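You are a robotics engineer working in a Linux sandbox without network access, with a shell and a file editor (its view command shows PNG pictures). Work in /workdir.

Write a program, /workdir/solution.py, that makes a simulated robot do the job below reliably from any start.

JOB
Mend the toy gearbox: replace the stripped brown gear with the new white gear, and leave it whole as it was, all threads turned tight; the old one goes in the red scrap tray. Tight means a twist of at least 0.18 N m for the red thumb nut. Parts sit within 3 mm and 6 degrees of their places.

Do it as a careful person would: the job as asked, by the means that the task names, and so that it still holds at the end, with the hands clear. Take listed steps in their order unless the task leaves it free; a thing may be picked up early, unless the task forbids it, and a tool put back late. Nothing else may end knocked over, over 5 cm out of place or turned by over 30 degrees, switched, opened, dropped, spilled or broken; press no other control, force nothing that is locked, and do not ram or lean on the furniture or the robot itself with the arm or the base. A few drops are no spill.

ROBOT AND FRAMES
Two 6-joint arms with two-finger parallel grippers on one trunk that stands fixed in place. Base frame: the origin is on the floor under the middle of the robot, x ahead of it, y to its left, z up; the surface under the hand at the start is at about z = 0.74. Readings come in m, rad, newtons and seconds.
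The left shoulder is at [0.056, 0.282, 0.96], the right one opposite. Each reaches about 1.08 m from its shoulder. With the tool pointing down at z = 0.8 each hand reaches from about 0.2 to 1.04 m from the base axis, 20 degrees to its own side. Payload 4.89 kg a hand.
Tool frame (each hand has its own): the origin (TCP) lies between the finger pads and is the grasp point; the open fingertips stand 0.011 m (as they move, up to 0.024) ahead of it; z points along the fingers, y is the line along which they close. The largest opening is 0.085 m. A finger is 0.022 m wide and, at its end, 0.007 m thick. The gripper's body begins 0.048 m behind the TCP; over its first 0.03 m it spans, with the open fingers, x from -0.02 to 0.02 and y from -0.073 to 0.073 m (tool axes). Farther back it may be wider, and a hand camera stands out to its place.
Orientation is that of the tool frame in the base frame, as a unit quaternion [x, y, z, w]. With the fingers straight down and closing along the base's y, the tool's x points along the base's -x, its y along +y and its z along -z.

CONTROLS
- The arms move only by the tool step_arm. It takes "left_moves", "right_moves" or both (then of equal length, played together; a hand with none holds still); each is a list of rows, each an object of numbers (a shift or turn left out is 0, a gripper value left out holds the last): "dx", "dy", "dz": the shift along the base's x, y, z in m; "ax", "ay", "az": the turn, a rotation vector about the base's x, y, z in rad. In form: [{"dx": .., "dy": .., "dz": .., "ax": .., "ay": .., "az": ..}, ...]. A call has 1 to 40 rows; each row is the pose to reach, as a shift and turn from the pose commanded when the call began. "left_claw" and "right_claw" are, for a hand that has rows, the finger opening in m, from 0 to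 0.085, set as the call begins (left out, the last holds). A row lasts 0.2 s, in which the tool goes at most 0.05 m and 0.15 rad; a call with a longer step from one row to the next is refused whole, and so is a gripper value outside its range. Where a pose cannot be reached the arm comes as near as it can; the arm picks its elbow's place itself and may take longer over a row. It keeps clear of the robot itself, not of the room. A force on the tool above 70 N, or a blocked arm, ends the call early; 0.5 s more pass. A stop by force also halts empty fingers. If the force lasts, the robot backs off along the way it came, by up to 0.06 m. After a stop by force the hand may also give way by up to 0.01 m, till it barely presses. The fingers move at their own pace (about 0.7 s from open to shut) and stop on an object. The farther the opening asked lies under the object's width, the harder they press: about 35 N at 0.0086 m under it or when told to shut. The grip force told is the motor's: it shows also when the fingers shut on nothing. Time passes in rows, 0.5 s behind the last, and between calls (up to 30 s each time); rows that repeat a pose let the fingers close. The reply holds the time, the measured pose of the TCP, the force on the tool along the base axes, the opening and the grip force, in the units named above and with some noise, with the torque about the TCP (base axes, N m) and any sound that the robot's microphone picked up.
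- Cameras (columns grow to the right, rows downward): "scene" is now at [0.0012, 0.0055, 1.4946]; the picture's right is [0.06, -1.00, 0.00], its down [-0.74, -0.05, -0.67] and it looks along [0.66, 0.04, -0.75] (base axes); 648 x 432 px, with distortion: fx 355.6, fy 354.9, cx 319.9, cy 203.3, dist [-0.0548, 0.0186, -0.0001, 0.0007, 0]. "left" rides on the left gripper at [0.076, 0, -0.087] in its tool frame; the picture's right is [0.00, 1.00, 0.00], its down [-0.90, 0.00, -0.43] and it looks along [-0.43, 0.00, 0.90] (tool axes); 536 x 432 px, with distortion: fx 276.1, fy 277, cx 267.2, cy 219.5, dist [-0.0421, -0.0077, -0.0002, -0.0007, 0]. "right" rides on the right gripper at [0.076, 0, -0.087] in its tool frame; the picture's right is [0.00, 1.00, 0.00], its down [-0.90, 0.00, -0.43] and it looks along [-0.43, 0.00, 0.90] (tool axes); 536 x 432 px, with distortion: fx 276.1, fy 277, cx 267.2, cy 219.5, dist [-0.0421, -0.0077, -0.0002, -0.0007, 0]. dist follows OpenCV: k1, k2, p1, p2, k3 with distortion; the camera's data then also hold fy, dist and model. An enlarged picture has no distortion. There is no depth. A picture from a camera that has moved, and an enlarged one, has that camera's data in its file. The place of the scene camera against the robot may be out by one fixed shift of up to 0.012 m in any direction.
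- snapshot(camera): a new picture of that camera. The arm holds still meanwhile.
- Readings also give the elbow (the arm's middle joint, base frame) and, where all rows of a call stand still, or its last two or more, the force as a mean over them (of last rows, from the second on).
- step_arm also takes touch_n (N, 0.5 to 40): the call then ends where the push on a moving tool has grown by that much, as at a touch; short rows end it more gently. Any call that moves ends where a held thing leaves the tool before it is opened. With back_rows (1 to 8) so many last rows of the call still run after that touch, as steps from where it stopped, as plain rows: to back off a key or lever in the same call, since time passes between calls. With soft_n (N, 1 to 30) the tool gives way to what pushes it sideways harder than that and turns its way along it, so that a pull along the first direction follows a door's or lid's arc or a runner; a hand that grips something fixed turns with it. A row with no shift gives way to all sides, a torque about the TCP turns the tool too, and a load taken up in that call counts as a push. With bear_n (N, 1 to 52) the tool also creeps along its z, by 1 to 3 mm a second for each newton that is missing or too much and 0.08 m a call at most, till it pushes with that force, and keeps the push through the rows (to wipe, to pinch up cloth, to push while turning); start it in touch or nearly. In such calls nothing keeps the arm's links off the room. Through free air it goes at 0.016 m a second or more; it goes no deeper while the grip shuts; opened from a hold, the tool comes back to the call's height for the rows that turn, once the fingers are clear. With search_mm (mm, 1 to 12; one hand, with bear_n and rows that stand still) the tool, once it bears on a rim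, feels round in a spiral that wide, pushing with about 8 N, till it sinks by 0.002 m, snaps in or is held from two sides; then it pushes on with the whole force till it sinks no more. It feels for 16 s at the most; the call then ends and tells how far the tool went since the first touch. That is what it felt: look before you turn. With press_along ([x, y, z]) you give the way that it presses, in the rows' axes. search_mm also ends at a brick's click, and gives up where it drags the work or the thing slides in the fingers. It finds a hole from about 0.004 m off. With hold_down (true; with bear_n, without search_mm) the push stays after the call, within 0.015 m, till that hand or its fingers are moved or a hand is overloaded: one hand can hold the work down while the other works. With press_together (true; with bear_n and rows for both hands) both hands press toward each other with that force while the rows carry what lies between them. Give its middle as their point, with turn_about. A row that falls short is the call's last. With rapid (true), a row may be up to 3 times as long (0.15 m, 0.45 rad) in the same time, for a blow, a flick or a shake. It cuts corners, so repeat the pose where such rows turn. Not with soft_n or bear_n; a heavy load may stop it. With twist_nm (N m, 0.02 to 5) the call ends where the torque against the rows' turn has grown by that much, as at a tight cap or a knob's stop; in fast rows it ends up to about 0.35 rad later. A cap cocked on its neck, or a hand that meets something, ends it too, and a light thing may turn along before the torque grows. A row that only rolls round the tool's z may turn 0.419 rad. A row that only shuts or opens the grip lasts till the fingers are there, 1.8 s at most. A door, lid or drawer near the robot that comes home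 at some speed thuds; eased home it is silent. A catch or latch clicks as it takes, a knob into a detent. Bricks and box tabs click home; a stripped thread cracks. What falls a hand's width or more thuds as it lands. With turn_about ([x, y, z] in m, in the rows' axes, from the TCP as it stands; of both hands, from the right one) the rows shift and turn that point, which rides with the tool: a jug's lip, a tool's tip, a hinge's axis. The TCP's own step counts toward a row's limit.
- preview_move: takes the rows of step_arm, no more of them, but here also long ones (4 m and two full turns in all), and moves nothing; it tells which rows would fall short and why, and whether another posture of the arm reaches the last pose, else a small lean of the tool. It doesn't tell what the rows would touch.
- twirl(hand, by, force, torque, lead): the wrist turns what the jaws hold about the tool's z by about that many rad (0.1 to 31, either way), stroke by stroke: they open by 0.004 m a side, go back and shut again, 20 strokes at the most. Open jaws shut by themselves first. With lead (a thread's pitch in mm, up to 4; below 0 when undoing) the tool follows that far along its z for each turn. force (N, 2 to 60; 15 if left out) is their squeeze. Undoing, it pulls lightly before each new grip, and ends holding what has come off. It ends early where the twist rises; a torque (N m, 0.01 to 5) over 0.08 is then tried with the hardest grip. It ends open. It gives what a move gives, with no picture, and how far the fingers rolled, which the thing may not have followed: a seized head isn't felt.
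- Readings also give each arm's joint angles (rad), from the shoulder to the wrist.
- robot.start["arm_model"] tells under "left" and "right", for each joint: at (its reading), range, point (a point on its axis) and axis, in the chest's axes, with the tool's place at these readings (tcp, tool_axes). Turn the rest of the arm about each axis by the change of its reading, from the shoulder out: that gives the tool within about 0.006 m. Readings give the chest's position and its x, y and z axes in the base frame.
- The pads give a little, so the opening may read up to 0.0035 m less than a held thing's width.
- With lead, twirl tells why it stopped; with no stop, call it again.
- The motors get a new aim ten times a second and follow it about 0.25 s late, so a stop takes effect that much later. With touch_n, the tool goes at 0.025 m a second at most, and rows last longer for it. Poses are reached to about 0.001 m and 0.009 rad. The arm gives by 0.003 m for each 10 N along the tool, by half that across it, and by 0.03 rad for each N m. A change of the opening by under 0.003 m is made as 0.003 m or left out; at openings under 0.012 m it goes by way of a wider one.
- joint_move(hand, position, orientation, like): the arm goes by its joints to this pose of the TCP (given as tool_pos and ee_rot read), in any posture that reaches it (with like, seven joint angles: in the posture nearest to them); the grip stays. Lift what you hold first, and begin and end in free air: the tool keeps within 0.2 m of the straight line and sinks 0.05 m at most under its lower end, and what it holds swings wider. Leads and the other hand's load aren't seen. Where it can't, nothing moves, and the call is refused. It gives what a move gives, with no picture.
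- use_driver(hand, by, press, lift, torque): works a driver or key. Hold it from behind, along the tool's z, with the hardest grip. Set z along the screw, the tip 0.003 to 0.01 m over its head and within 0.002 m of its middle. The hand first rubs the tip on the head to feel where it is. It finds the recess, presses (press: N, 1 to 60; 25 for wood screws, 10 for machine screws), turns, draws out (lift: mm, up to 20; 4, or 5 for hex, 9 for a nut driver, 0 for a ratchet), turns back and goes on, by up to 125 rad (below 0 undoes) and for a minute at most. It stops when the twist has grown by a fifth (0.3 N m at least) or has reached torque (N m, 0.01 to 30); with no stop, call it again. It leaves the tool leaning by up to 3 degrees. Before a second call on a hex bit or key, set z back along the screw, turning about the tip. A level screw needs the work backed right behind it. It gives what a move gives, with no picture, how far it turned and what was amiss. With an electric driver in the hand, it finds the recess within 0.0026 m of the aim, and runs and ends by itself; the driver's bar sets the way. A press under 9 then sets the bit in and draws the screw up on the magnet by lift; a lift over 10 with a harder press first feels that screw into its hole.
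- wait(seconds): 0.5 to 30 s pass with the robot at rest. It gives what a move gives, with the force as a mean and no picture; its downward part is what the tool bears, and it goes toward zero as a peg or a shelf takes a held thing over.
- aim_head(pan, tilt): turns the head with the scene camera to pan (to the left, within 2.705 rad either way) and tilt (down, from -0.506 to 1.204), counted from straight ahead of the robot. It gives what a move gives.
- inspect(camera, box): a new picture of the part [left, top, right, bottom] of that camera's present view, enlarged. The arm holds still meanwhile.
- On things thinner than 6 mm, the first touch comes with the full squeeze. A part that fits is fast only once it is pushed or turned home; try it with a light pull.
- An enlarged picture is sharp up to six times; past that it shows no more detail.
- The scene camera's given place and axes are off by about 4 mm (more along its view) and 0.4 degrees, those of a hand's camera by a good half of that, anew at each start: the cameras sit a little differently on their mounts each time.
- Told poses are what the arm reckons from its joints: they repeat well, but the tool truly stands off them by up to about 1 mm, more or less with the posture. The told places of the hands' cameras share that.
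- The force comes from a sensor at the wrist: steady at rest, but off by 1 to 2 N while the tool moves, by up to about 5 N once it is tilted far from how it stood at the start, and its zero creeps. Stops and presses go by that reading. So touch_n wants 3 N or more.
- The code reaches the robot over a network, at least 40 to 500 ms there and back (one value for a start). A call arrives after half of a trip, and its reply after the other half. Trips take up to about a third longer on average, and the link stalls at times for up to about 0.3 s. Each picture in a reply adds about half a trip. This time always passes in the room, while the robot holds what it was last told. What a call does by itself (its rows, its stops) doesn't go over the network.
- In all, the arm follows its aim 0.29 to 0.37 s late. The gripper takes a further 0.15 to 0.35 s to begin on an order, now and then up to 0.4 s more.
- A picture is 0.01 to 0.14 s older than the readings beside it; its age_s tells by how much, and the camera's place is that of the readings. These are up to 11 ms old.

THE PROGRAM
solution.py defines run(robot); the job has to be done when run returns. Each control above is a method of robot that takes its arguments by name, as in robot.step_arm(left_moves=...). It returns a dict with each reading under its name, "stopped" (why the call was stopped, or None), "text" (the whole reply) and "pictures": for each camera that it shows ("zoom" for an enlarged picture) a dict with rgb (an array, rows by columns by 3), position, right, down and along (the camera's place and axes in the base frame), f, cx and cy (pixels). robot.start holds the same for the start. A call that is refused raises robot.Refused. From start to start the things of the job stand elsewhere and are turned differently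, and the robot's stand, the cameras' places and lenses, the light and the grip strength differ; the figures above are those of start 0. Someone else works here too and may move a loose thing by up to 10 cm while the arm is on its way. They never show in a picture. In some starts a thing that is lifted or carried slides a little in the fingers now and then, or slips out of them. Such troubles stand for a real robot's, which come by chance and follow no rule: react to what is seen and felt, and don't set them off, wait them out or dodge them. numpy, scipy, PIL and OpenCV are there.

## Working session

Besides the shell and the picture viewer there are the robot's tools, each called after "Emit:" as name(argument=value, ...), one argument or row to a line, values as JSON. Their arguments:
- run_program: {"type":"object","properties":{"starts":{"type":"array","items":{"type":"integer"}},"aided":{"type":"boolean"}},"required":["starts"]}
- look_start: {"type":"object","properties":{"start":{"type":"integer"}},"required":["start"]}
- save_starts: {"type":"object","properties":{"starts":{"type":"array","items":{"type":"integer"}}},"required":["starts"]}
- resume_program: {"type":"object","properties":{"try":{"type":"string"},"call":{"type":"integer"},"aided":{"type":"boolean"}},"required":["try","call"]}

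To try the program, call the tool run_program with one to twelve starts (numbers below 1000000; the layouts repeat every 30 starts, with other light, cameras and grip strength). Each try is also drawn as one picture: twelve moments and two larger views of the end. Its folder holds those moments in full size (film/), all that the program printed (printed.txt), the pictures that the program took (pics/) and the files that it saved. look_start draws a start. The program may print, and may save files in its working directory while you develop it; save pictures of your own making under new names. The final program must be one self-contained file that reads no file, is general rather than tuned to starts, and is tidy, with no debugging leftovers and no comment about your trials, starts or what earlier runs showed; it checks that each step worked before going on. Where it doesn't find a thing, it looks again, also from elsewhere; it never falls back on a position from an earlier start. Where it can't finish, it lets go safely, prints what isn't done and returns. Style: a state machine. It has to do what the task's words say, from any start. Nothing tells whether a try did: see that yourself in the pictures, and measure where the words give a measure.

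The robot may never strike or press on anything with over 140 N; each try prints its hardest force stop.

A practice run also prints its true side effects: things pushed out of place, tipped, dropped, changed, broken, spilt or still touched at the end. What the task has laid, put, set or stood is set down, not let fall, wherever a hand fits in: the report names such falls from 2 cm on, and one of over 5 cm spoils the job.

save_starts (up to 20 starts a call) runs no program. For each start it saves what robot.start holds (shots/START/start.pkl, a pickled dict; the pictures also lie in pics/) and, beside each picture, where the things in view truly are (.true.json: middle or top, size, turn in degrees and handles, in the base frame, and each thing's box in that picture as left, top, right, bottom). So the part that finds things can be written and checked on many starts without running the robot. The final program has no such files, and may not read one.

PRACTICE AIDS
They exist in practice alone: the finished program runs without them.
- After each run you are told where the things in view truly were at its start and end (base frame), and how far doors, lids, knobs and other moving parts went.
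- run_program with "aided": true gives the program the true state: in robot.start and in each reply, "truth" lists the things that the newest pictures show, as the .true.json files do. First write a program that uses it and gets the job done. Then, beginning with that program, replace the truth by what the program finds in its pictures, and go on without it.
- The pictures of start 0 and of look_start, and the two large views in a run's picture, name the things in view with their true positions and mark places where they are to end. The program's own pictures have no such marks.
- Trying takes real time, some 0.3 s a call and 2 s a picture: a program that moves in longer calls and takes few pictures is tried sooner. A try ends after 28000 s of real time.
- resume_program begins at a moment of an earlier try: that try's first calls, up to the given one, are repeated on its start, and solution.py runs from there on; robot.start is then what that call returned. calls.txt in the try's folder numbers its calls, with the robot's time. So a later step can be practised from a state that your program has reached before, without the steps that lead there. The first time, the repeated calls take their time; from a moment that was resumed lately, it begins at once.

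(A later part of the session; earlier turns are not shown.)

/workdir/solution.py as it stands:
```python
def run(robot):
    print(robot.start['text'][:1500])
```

Emit:
resume_program(
  try="045_start155",
  call=126,
  aided=true,
)

```text
start 155: the program ran to its end; ended at 403 s after 0 calls; force stops 0; side effects: none; picture: runs/046_start155/film.png
truly, at the start (base frame, m): gearbox case middle [0.872, -0.03, 0.776], turned -90.0 degrees; new white gear middle [0.806, -0.239, 0.751], turned 180.0 degrees; orange gear middle [0.872, -0.059, 0.759], turned -90.0 degrees; green gear middle [0.872, -0.092, 0.762], turned -90.0 degrees; blue gear middle [0.872, -0.03, 0.768], turned -90.0 degrees; clear bridge middle [0.872, -0.03, 0.791], turned -90.0 degrees; red thumb nut middle [0.872, -0.03, 0.803], turned -90.0 degrees; stripped brown gear middle [0.872, 0.003, 0.763], turned -90.0 degrees; scrap tray top [0.971, 0.005, 0.744], turned -179.0 degrees; red lamp lens middle [0.737, -0.405, 0.747], turned -90.0 degrees; green power button middle [0.737, -0.46, 0.752], turned -90.0 degrees; circuit board middle [0.852, -0.395, 0.748], turned 0.0 degrees; handset case middle [0.747, -0.58, 0.748], turned -90.0 degrees
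truly, at the end (base frame, m): gearbox case middle [0.872, -0.031, 0.776], turned -90.0 degrees; new white gear middle [0.872, 0.003, 0.763], turned 179.0 degrees; orange gear middle [0.872, -0.059, 0.759], turned -90.0 degrees; green gear middle [0.872, -0.092, 0.762], turned -90.0 degrees; blue gear middle [0.736, -0.181, 0.756], turned -90.0 degrees; clear bridge middle [0.718, -0.031, 0.745], turned -89.0 degrees; red thumb nut middle [0.771, -0.031, 0.747], turned 91.0 degrees; stripped brown gear middle [0.967, 0.003, 0.755], turned 25.0 degrees; scrap tray top [0.97, 0.005, 0.744], turned -179.0 degrees; red scrap tray middle [0.97, 0.005, 0.752], turned -179.0 degrees; gearbox leaflet middle [1.191, 0.009, 0.873], turned -82.0 degrees
time: 403.0
left_tool_pos: [0.35, 0.6201, 1.0801]
left_ee_rot: [0.0, 1.0, 0.0, 0.001]
left_contact_force: [-0.7, 0.0, -0.3]
left_wrist_torque: [-0.02, -0.1, 0.02]
left_grip_width: 0.0853
left_grasp_force: 0.1
left_joint angles: [-0.995, -0.4, 0.0, 2.046, 1.646, 1.569, -0.995]
left_elbow: [-0.0241, 0.278, 1.3519]
right_tool_pos: [0.8719, 0.0022, 0.8095]
right_ee_rot: [0.709, 0.705, 0.006, 0.002]
right_contact_force: [0.4, 0.1, 0.2]
right_wrist_torque: [-0.01, 0.07, -0.01]
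right_grip_width: 0.0319
right_grasp_force: 0.1
right_joint angles: [0.332, 1.312, 0.0, 0.305, 1.628, 1.571, 1.909]
right_elbow: [0.4461, -0.279, 1.0689]
right joints allow a turn about the tool's z of: [1.047, -4.887]
chest position: [0.0001, -0.0, 0.9599]
chest axes: [[1.0, 0.0, 0.0], [0.0, 1.0, 0.0], [0.0, 0.0, 1.0]]
head pan, tilt: [-0.304, 0.798]
```

```bash
cd /workdir && cp runs/041_start147/solution.py solution.py
```

```text
(no output)
```

Emit:
resume_program(
  try="045_start152",
  call=185,
  aided=true,
)

```text
start 152: the program ran to its end; ended at 720 s after 18 calls; force stops 0; side effects: none; picture: runs/047_start152/film.png
truly, at the start (base frame, m): gearbox case middle [0.772, 0.02, 0.776], turned -90.0 degrees; new white gear middle [0.727, -0.169, 0.751], turned -167.0 degrees; orange gear middle [0.772, -0.009, 0.759], turned -90.0 degrees; green gear middle [0.772, -0.042, 0.762], turned -90.0 degrees; blue gear middle [0.772, 0.02, 0.768], turned -90.0 degrees; clear bridge middle [0.772, 0.02, 0.791], turned -90.0 degrees; red thumb nut middle [0.772, 0.02, 0.803], turned -90.0 degrees; stripped brown gear middle [0.772, 0.053, 0.763], turned -90.0 degrees; scrap tray top [0.671, 0.21, 0.744], turned -68.0 degrees; red lamp lens middle [0.637, -0.355, 0.747], turned -90.0 degrees; red scrap tray middle [0.671, 0.21, 0.752], turned -68.0 degrees; green power button middle [0.637, -0.41, 0.752], turned -90.0 degrees; circuit board middle [0.752, -0.345, 0.748], turned 0.0 degrees; handset case middle [0.647, -0.53, 0.748], turned -90.0 degrees
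truly, at the end (base frame, m): gearbox case middle [0.772, 0.02, 0.776], turned -90.0 degrees; new white gear middle [0.772, 0.053, 0.763], turned -168.0 degrees; orange gear middle [0.772, -0.009, 0.759], turned -90.0 degrees; green gear middle [0.772, -0.042, 0.762], turned -90.0 degrees; blue gear middle [0.772, 0.02, 0.768], turned -90.0 degrees; clear bridge middle [0.772, 0.02, 0.791], turned -91.0 degrees; red thumb nut middle [0.772, 0.02, 0.803], turned 180.0 degrees; stripped brown gear middle [0.671, 0.21, 0.755], turned -89.0 degrees; scrap tray top [0.671, 0.21, 0.744], turned -68.0 degrees; red scrap tray middle [0.671, 0.21, 0.752], turned -68.0 degrees; gearbox leaflet middle [1.066, -0.024, 0.873], turned -75.0 degrees; circuit board middle [0.752, -0.345, 0.748], turned 0.0 degrees
as left -177.0 [('clear bridge', 0), ('red thumb nut', 0)]
zero 0.01 tightening twist, nut yaw [(0.13, -178.0), (0.36, -178.0), (0.33, -179.0), (0.34, -179.0), (0.35, -179.0), (0.34, -180.0), (0.32, 180.0)]
```

```bash
cd /workdir && cp final_v2.py solution.py && md5sum solution.py
```

```text
2834178a76a9a223d4ace03d1c1c5eaf  solution.py
```

Emit:
run_program(
  starts=[160,161,162,163,164,165,166,167,168,169],
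)

```text
start 160: the program ran to its end; ended at 703 s after 192 calls; force stops 0; side effects: none; picture: runs/048_start160/film.png
truly, at the start (base frame, m): gearbox case middle [0.772, -0.13, 0.776], turned -90.0 degrees; new white gear middle [0.635, -0.228, 0.751], turned -58.0 degrees; orange gear middle [0.772, -0.159, 0.759], turned -90.0 degrees; green gear middle [0.772, -0.192, 0.762], turned -90.0 degrees; blue gear middle [0.772, -0.13, 0.768], turned -90.0 degrees; clear bridge middle [0.772, -0.13, 0.791], turned -90.0 degrees; red thumb nut middle [0.772, -0.13, 0.803], turned -90.0 degrees; stripped brown gear middle [0.772, -0.097, 0.763], turned -90.0 degrees; scrap tray top [0.629, -0.013, 0.744], turned -98.0 degrees; red scrap tray middle [0.629, -0.013, 0.752], turned -98.0 degrees; red lamp lens middle [0.637, -0.505, 0.747], turned -90.0 degrees; green power button middle [0.637, -0.56, 0.752], turned -90.0 degrees; circuit board middle [0.752, -0.495, 0.748], turned 0.0 degrees
truly, at the end (base frame, m): gearbox case middle [0.772, -0.13, 0.776], turned -90.0 degrees; new white gear middle [0.772, -0.096, 0.763], turned -58.0 degrees; orange gear middle [0.772, -0.158, 0.759], turned -89.0 degrees; green gear middle [0.772, -0.191, 0.762], turned -90.0 degrees; blue gear middle [0.772, -0.13, 0.768], turned -90.0 degrees; clear bridge middle [0.772, -0.13, 0.791], turned -90.0 degrees; red thumb nut middle [0.772, -0.13, 0.803], turned 72.0 degrees; stripped brown gear middle [0.63, -0.013, 0.755], turned -91.0 degrees; scrap tray top [0.629, -0.013, 0.744], turned -98.0 degrees; red scrap tray middle [0.629, -0.013, 0.752], turned -98.0 degrees; gearbox leaflet middle [1.029, -0.129, 0.873], turned -85.0 degrees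; circuit board middle [0.752, -0.495, 0.748], turned 0.0 degrees
The red thumb nut is laid aside.
The clear bridge is laid aside.
The blue gear is laid aside.
The stripped brown gear is in the scrap tray.
The new white gear is mounted.
The blue gear is mounted.
The clear bridge is mounted.
The red thumb nut is mounted.
The stripped brown gear is in the scrap tray.
The gearbox is mended.

start 161: the program ran to its end; ended at 701 s after 207 calls; force stops 0; side effects: none; picture: runs/048_start161/film.png
truly, at the start (base frame, m): gearbox case middle [0.872, -0.13, 0.776], turned -90.0 degrees; new white gear middle [0.962, -0.178, 0.751], turned 9.0 degrees; orange gear middle [0.872, -0.158, 0.759], turned -90.0 degrees; green gear middle [0.872, -0.191, 0.762], turned -90.0 degrees; blue gear middle [0.872, -0.13, 0.768], turned -90.0 degrees; clear bridge middle [0.872, -0.13, 0.791], turned -90.0 degrees; red thumb nut middle [0.872, -0.13, 0.803], turned -90.0 degrees; stripped brown gear middle [0.872, -0.096, 0.763], turned -90.0 degrees; scrap tray top [0.77, 0.069, 0.744], turned -81.0 degrees; red lamp lens middle [0.737, -0.505, 0.747], turned -90.0 degrees; red scrap tray middle [0.77, 0.069, 0.752], turned -81.0 degrees; green power button middle [0.737, -0.56, 0.752], turned -90.0 degrees; circuit board middle [0.852, -0.495, 0.748], turned 0.0 degrees; handset case middle [0.747, -0.68, 0.748], turned -90.0 degrees
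truly, at the end (base frame, m): gearbox case middle [0.872, -0.129, 0.776], turned -90.0 degrees; new white gear middle [0.872, -0.096, 0.763], turned -97.0 degrees; orange gear middle [0.872, -0.158, 0.759], turned -89.0 degrees; green gear middle [0.873, -0.191, 0.762], turned -89.0 degrees; blue gear middle [0.872, -0.129, 0.768], turned -89.0 degrees; clear bridge middle [0.872, -0.129, 0.791], turned -89.0 degrees; red thumb nut middle [0.872, -0.129, 0.803], turned 74.0 degrees; stripped brown gear middle [0.769, 0.07, 0.755], turned -90.0 degrees; scrap tray top [0.77, 0.069, 0.744], turned -81.0 degrees; red scrap tray middle [0.77, 0.069, 0.752], turned -81.0 degrees; gearbox leaflet middle [1.111, -0.225, 0.873], turned -88.0 degrees; circuit board middle [0.852, -0.495, 0.748], turned 0.0 degrees
The red thumb nut is laid aside.
The clear bridge is laid aside.
The blue gear is laid aside.
The stripped brown gear is in the scrap tray.
Trying again: the new white gear is not mounted yet.
The new white gear is mounted.
The blue gear is mounted.
The clear bridge is mounted.
The red thumb nut is mounted.
The stripped brown gear is in the scrap tray.
The gearbox is mended.

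start 162: the program ran to its end; ended at 702 s after 192 calls; force stops 0; side effects: none; picture: runs/048_start162/film.png
truly, at the start (base frame, m): gearbox case middle [0.672, -0.13, 0.776], turned -90.0 degrees; new white gear middle [0.775, -0.195, 0.751], turned -62.0 degrees; orange gear middle [0.672, -0.159, 0.759], turned -90.0 degrees; green gear middle [0.672, -0.192, 0.762], turned -90.0 degrees; blue gear middle [0.672, -0.13, 0.768], turned -90.0 degrees; clear bridge middle [0.672, -0.13, 0.791], turned -90.0 degrees; red thumb nut middle [0.672, -0.13, 0.803], turned -90.0 degrees; stripped brown gear middle [0.672, -0.097, 0.763], turned -90.0 degrees; scrap tray top [0.643, 0.054, 0.744], turned -94.0 degrees; red scrap tray middle [0.643, 0.054, 0.752], turned -94.0 degrees; circuit board middle [0.652, -0.495, 0.748], turned 0.0 degrees; red lamp lens middle [0.537, -0.505, 0.747], turned -90.0 degrees; green power button middle [0.537, -0.56, 0.752], turned -90.0 degrees; handset case middle [0.547, -0.68, 0.748], turned -90.0 degrees
truly, at the end (base frame, m): gearbox case middle [0.672, -0.13, 0.776], turned -90.0 degrees; new white gear middle [0.672, -0.096, 0.763], turned -151.0 degrees; orange gear middle [0.673, -0.158, 0.759], turned -89.0 degrees; green gear middle [0.673, -0.191, 0.762], turned -89.0 degrees; blue gear middle [0.673, -0.13, 0.768], turned -90.0 degrees; clear bridge middle [0.673, -0.13, 0.791], turned -90.0 degrees; red thumb nut middle [0.672, -0.13, 0.803], turned 76.0 degrees; stripped brown gear middle [0.643, 0.056, 0.755], turned -89.0 degrees; scrap tray top [0.643, 0.054, 0.744], turned -94.0 degrees; red scrap tray middle [0.643, 0.054, 0.752], turned -94.0 degrees; gearbox leaflet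 middle [0.951, -0.135, 0.873], turned -97.0 degrees; circuit board middle [0.652, -0.495, 0.748], turned 0.0 degrees
The red thumb nut is laid aside.
The clear bridge is laid aside.
The blue gear is laid aside.
The stripped brown gear is in the scrap tray.
The new white gear is mounted.
The blue gear is mounted.
The clear bridge is mounted.
The red thumb nut is mounted.
The stripped brown gear is in the scrap tray.
The gearbox is mended.

start 163: the program ran to its end; ended at 681 s after 194 calls; force stops 0; side effects: none; picture: runs/048_start163/film.png
truly, at the start (base frame, m): gearbox case middle [0.772, -0.13, 0.776], turned -90.0 degrees; new white gear middle [0.693, -0.073, 0.751], turned 100.0 degrees; orange gear middle [0.772, -0.158, 0.759], turned -90.0 degrees; green gear middle [0.772, -0.191, 0.762], turned -90.0 degrees; blue gear middle [0.772, -0.13, 0.768], turned -90.0 degrees; clear bridge middle [0.772, -0.13, 0.791], turned -90.0 degrees; red thumb nut middle [0.772, -0.13, 0.803], turned -90.0 degrees; stripped brown gear middle [0.772, -0.096, 0.763], turned -90.0 degrees; scrap tray top [0.684, 0.058, 0.744], turned -84.0 degrees; red scrap tray middle [0.684, 0.058, 0.752], turned -84.0 degrees; red lamp lens middle [0.637, -0.505, 0.747], turned -90.0 degrees; green power button middle [0.637, -0.56, 0.752], turned -90.0 degrees; circuit board middle [0.752, -0.495, 0.748], turned 0.0 degrees; handset case middle [0.647, -0.68, 0.748], turned -90.0 degrees
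truly, at the end (base frame, m): gearbox case middle [0.772, -0.13, 0.776], turned -90.0 degrees; new white gear middle [0.772, -0.096, 0.763], turned 100.0 degrees; orange gear middle [0.773, -0.158, 0.759], turned -90.0 degrees; green gear middle [0.773, -0.191, 0.762], turned -90.0 degrees; blue gear middle [0.772, -0.129, 0.768], turned -90.0 degrees; clear bridge middle [0.772, -0.129, 0.791], turned -90.0 degrees; red thumb nut middle [0.772, -0.13, 0.803], turned 75.0 degrees; stripped brown gear middle [0.684, 0.059, 0.755], turned -90.0 degrees; scrap tray top [0.684, 0.058, 0.744], turned -84.0 degrees; red scrap tray middle [0.684, 0.058, 0.752], turned -84.0 degrees; gearbox leaflet middle [0.999, -0.17, 0.873], turned -92.0 degrees; circuit board middle [0.752, -0.495, 0.748], turned 0.0 degrees
The red thumb nut is laid aside.
The clear bridge is laid aside.
The blue gear is laid aside.
The stripped brown gear is in the scrap tray.
The new white gear is mounted.
The blue gear is mounted.
The clear bridge is mounted.
The red thumb nut is mounted.
The stripped brown gear is in the scrap tray.
The gearbox is mended.

start 164: the program ran to its end; ended at 696 s after 209 calls; force stops 0; side effects: none; picture: runs/048_start164/film.png
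truly, at the start (base frame, m): gearbox case middle [0.722, -0.13, 0.776], turned -90.0 degrees; new white gear middle [0.829, 0.028, 0.751], turned -180.0 degrees; orange gear middle [0.722, -0.159, 0.759], turned -90.0 degrees; green gear middle [0.722, -0.192, 0.762], turned -90.0 degrees; blue gear middle [0.722, -0.13, 0.768], turned -90.0 degrees; clear bridge middle [0.722, -0.13, 0.791], turned -90.0 degrees; red thumb nut middle [0.722, -0.13, 0.803], turned -90.0 degrees; stripped brown gear middle [0.722, -0.097, 0.763], turned -90.0 degrees; scrap tray top [0.655, 0.043, 0.744], turned -66.0 degrees; red lamp lens middle [0.587, -0.505, 0.747], turned -90.0 degrees; circuit board middle [0.702, -0.495, 0.748], turned 0.0 degrees; red scrap tray middle [0.655, 0.043, 0.752], turned -66.0 degrees; green power button middle [0.587, -0.56, 0.752], turned -90.0 degrees
truly, at the end (base frame, m): gearbox case middle [0.722, -0.13, 0.776], turned -90.0 degrees; new white gear middle [0.721, -0.096, 0.763], turned 91.0 degrees; orange gear middle [0.722, -0.158, 0.759], turned -90.0 degrees; green gear middle [0.722, -0.191, 0.762], turned -89.0 degrees; blue gear middle [0.722, -0.13, 0.768], turned -89.0 degrees; clear bridge middle [0.722, -0.13, 0.791], turned -90.0 degrees; red thumb nut middle [0.722, -0.13, 0.803], turned 74.0 degrees; stripped brown gear middle [0.655, 0.043, 0.755], turned -90.0 degrees; scrap tray top [0.655, 0.043, 0.744], turned -66.0 degrees; red scrap tray middle [0.655, 0.043, 0.752], turned -66.0 degrees; gearbox leaflet middle [1.009, -0.198, 0.873], turned -99.0 degrees; circuit board middle [0.702, -0.495, 0.748], turned 0.0 degrees
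The red thumb nut is laid aside.
The clear bridge is laid aside.
The blue gear is laid aside.
The stripped brown gear is in the scrap tray.
The new white gear is mounted.
The blue gear is mounted.
The clear bridge is mounted.
The red thumb nut is mounted.
The stripped brown gear is in the scrap tray.
The gearbox is mended.

start 165: the program ran to its end; ended at 690 s after 194 calls; force stops 0; side effects: none; picture: runs/048_start165/film.png
truly, at the start (base frame, m): gearbox case middle [0.672, -0.08, 0.776], turned -90.0 degrees; new white gear middle [0.559, -0.302, 0.751], turned -16.0 degrees; orange gear middle [0.672, -0.109, 0.759], turned -90.0 degrees; green gear middle [0.672, -0.142, 0.762], turned -90.0 degrees; blue gear middle [0.672, -0.08, 0.768], turned -90.0 degrees; clear bridge middle [0.672, -0.08, 0.791], turned -90.0 degrees; red thumb nut middle [0.672, -0.08, 0.803], turned -90.0 degrees; stripped brown gear middle [0.672, -0.047, 0.763], turned -90.0 degrees; scrap tray top [0.569, 0.11, 0.744], turned -103.0 degrees; red scrap tray middle [0.569, 0.11, 0.752], turned -103.0 degrees; circuit board middle [0.652, -0.445, 0.748], turned 0.0 degrees; red lamp lens middle [0.537, -0.455, 0.747], turned -90.0 degrees; green power button middle [0.537, -0.51, 0.752], turned -90.0 degrees; gearbox leaflet middle [0.952, -0.149, 0.873], turned -95.0 degrees
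truly, at the end (base frame, m): gearbox case middle [0.672, -0.08, 0.776], turned -90.0 degrees; new white gear middle [0.672, -0.046, 0.763], turned -16.0 degrees; orange gear middle [0.672, -0.109, 0.759], turned -89.0 degrees; green gear middle [0.672, -0.142, 0.762], turned -89.0 degrees; blue gear middle [0.672, -0.08, 0.768], turned -90.0 degrees; clear bridge middle [0.672, -0.08, 0.791], turned -90.0 degrees; red thumb nut middle [0.672, -0.08, 0.803], turned 74.0 degrees; stripped brown gear middle [0.57, 0.112, 0.755], turned -92.0 degrees; scrap tray top [0.569, 0.11, 0.744], turned -103.0 degrees; red scrap tray middle [0.569, 0.11, 0.752], turned -103.0 degrees; gearbox leaflet middle [0.952, -0.149, 0.873], turned -95.0 degrees; circuit board middle [0.652, -0.445, 0.748], turned 0.0 degrees
The red thumb nut is laid aside.
The clear bridge is laid aside.
The blue gear is laid aside.
The stripped brown gear is in the scrap tray.
The new white gear is mounted.
The blue gear is mounted.
The clear bridge is mounted.
The red thumb nut is mounted.
The stripped brown gear is in the scrap tray.
The gearbox is mended.

start 166: the program ran to its end; ended at 683 s after 192 calls; force stops 0; side effects: none; picture: runs/048_start166/film.png
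truly, at the start (base frame, m): gearbox case middle [0.672, -0.13, 0.776], turned -90.0 degrees; new white gear middle [0.654, -0.302, 0.751], turned 176.0 degrees; orange gear middle [0.672, -0.159, 0.759], turned -90.0 degrees; green gear middle [0.672, -0.192, 0.762], turned -90.0 degrees; blue gear middle [0.672, -0.13, 0.768], turned -90.0 degrees; clear bridge middle [0.672, -0.13, 0.791], turned -90.0 degrees; red thumb nut middle [0.672, -0.13, 0.803], turned -90.0 degrees; stripped brown gear middle [0.672, -0.097, 0.763], turned -90.0 degrees; scrap tray top [0.69, 0.076, 0.744], turned -84.0 degrees; circuit board middle [0.652, -0.495, 0.748], turned 0.0 degrees; red lamp lens middle [0.537, -0.505, 0.747], turned -90.0 degrees; green power button middle [0.537, -0.56, 0.752], turned -90.0 degrees; red scrap tray middle [0.69, 0.076, 0.752], turned -84.0 degrees; handset case middle [0.547, -0.68, 0.748], turned -90.0 degrees; handset cover middle [0.777, -0.68, 0.76], turned -90.0 degrees; handset leaflet middle [0.941, -0.68, 0.873], turned -90.0 degrees
truly, at the end (base frame, m): gearbox case middle [0.672, -0.13, 0.776], turned -90.0 degrees; new white gear middle [0.672, -0.097, 0.763], turned 177.0 degrees; orange gear middle [0.672, -0.159, 0.759], turned -89.0 degrees; green gear middle [0.672, -0.192, 0.762], turned -90.0 degrees; blue gear middle [0.672, -0.13, 0.768], turned -85.0 degrees; clear bridge middle [0.672, -0.131, 0.791], turned -90.0 degrees; red thumb nut middle [0.672, -0.13, 0.803], turned 77.0 degrees; stripped brown gear middle [0.69, 0.074, 0.755], turned -90.0 degrees; scrap tray top [0.69, 0.076, 0.744], turned -84.0 degrees; red scrap tray middle [0.69, 0.076, 0.752], turned -84.0 degrees; gearbox leaflet middle [0.936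, -0.152, 0.873], turned -80.0 degrees; circuit board middle [0.652, -0.495, 0.748], turned 0.0 degrees
The red thumb nut is laid aside.
The clear bridge is laid aside.
The blue gear is laid aside.
The stripped brown gear is in the scrap tray.
The new white gear is mounted.
The blue gear is mounted.
The clear bridge is mounted.
The red thumb nut is mounted.
The stripped brown gear is in the scrap tray.
The gearbox is mended.

start 167: the program ran to its end; ended at 707 s after 192 calls; force stops 0; side effects: none; picture: runs/048_start167/film.png
truly, at the start (base frame, m): gearbox case middle [0.822, -0.08, 0.776], turned -90.0 degrees; new white gear middle [0.796, -0.262, 0.751], turned 102.0 degrees; orange gear middle [0.822, -0.109, 0.759], turned -90.0 degrees; green gear middle [0.822, -0.142, 0.762], turned -90.0 degrees; blue gear middle [0.822, -0.08, 0.768], turned -90.0 degrees; clear bridge middle [0.822, -0.08, 0.791], turned -90.0 degrees; red thumb nut middle [0.822, -0.08, 0.803], turned -90.0 degrees; stripped brown gear middle [0.822, -0.047, 0.763], turned -90.0 degrees; scrap tray top [0.711, 0.058, 0.744], turned -90.0 degrees; red lamp lens middle [0.687, -0.455, 0.747], turned -90.0 degrees; green power button middle [0.687, -0.51, 0.752], turned -90.0 degrees; circuit board middle [0.802, -0.445, 0.748], turned 0.0 degrees; handset case middle [0.697, -0.63, 0.748], turned -90.0 degrees; red scrap tray middle [0.711, 0.058, 0.752], turned -90.0 degrees; handset cover middle [0.927, -0.63, 0.76], turned -90.0 degrees; nine-volt battery middle [0.697, -0.77, 0.748], turned -90.0 degrees
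truly, at the end (base frame, m): gearbox case middle [0.822, -0.08, 0.776], turned -90.0 degrees; new white gear middle [0.822, -0.047, 0.763], turned 102.0 degrees; orange gear middle [0.822, -0.109, 0.759], turned -91.0 degrees; green gear middle [0.822, -0.142, 0.762], turned -89.0 degrees; blue gear middle [0.822, -0.08, 0.768], turned -90.0 degrees; clear bridge middle [0.822, -0.08, 0.791], turned -90.0 degrees; red thumb nut middle [0.822, -0.08, 0.803], turned 74.0 degrees; stripped brown gear middle [0.711, 0.058, 0.755], turned -90.0 degrees; scrap tray top [0.711, 0.058, 0.744], turned -90.0 degrees; red scrap tray middle [0.711, 0.058, 0.752], turned -90.0 degrees; gearbox leaflet middle [1.106, -0.098, 0.873], turned -87.0 degrees; circuit board middle [0.802, -0.445, 0.748], turned 0.0 degrees
The red thumb nut is laid aside.
The clear bridge is laid aside.
The blue gear is laid aside.
The stripped brown gear is in the scrap tray.
The new white gear is mounted.
The blue gear is mounted.
The clear bridge is mounted.
The red thumb nut is mounted.
The stripped brown gear is in the scrap tray.
The gearbox is mended.

start 168: the program ran to its end; ended at 779 s after 210 calls; force stops 0; side effects: none; picture: runs/048_start168/film.png
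truly, at the start (base frame, m): gearbox case middle [0.772, -0.08, 0.776], turned -90.0 degrees; new white gear middle [0.699, -0.263, 0.751], turned 97.0 degrees; orange gear middle [0.772, -0.108, 0.759], turned -90.0 degrees; green gear middle [0.772, -0.141, 0.762], turned -90.0 degrees; blue gear middle [0.772, -0.08, 0.768], turned -90.0 degrees; clear bridge middle [0.772, -0.08, 0.791], turned -90.0 degrees; red thumb nut middle [0.772, -0.08, 0.803], turned -90.0 degrees; stripped brown gear middle [0.772, -0.046, 0.763], turned -90.0 degrees; scrap tray top [0.657, -0.004, 0.744], turned 61.0 degrees; red lamp lens middle [0.637, -0.455, 0.747], turned -90.0 degrees; circuit board middle [0.752, -0.445, 0.748], turned 0.0 degrees; green power button middle [0.637, -0.51, 0.752], turned -90.0 degrees; red scrap tray middle [0.657, -0.004, 0.752], turned 61.0 degrees; handset case middle [0.647, -0.63, 0.748], turned -90.0 degrees; gearbox leaflet middle [0.97, -0.075, 0.873], turned -74.0 degrees; handset cover middle [0.877, -0.63, 0.76], turned -90.0 degrees
truly, at the end (base frame, m): gearbox case middle [0.772, -0.08, 0.776], turned -90.0 degrees; new white gear middle [0.772, -0.047, 0.763], turned 98.0 degrees; orange gear middle [0.772, -0.108, 0.759], turned -90.0 degrees; green gear middle [0.772, -0.142, 0.762], turned -90.0 degrees; blue gear middle [0.772, -0.08, 0.768], turned -96.0 degrees; clear bridge middle [0.772, -0.08, 0.791], turned -90.0 degrees; red thumb nut middle [0.772, -0.08, 0.803], turned 73.0 degrees; stripped brown gear middle [0.657, -0.004, 0.755], turned -92.0 degrees; scrap tray top [0.657, -0.004, 0.744], turned 61.0 degrees; red scrap tray middle [0.657, -0.004, 0.752], turned 61.0 degrees; gearbox leaflet middle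 [0.97, -0.075, 0.873], turned -74.0 degrees; circuit board middle [0.752, -0.445, 0.748], turned 0.0 degrees
The red thumb nut is laid aside.
The clear bridge is laid aside.
The blue gear is laid aside.
The stripped brown gear is in the scrap tray.
The new white gear is mounted.
Trying again: the fingers missed the blue gear.
The blue gear is mounted.
The clear bridge is mounted.
The red thumb nut is mounted.
The stripped brown gear is in the scrap tray.
The gearbox is mended.

start 169: the program ran to its end; ended at 906 s after 219 calls; force stops 0; side effects: none; picture: runs/048_start169/film.png
truly, at the start (base frame, m): gearbox case middle [0.872, -0.03, 0.776], turned -90.0 degrees; new white gear middle [0.713, -0.047, 0.751], turned -150.0 degrees; orange gear middle [0.872, -0.059, 0.759], turned -90.0 degrees; green gear middle [0.872, -0.092, 0.762], turned -90.0 degrees; blue gear middle [0.872, -0.03, 0.768], turned -90.0 degrees; clear bridge middle [0.872, -0.03, 0.791], turned -90.0 degrees; red thumb nut middle [0.872, -0.03, 0.803], turned -90.0 degrees; stripped brown gear middle [0.872, 0.003, 0.763], turned -90.0 degrees; scrap tray top [0.782, 0.174, 0.744], turned -78.0 degrees; red scrap tray middle [0.782, 0.174, 0.752], turned -78.0 degrees; red lamp lens middle [0.737, -0.405, 0.747], turned -90.0 degrees; green power button middle [0.737, -0.46, 0.752], turned -90.0 degrees; circuit board middle [0.852, -0.395, 0.748], turned 0.0 degrees
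truly, at the end (base frame, m): gearbox case middle [0.872, -0.03, 0.776], turned -90.0 degrees; new white gear middle [0.872, 0.003, 0.763], turned -154.0 degrees; orange gear middle [0.872, -0.059, 0.759], turned -90.0 degrees; green gear middle [0.872, -0.092, 0.762], turned -90.0 degrees; blue gear middle [0.872, -0.03, 0.768], turned -79.0 degrees; clear bridge middle [0.872, -0.031, 0.791], turned -90.0 degrees; red thumb nut middle [0.872, -0.03, 0.803], turned 62.0 degrees; stripped brown gear middle [0.781, 0.173, 0.755], turned 39.0 degrees; scrap tray top [0.782, 0.173, 0.744], turned -78.0 degrees; red scrap tray middle [0.782, 0.173, 0.752], turned -78.0 degrees; gearbox leaflet middle [1.195, -0.004, 0.873], turned -84.0 degrees; circuit board middle [0.852, -0.395, 0.748], turned 0.0 degrees
The red thumb nut is laid aside.
The clear bridge is laid aside.
The blue gear is laid aside.
The stripped brown gear is in the scrap tray.
The new white gear is mounted.
Trying again: stopped in row 8 (right hand): the held thing left the tool; the commanded pose is now the measured one.
The blue gear is mounted.
The clear bridge is mounted.
The red thumb nut is mounted.
The stripped brown gear is in the scrap tray.
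The gearbox is mended.
```

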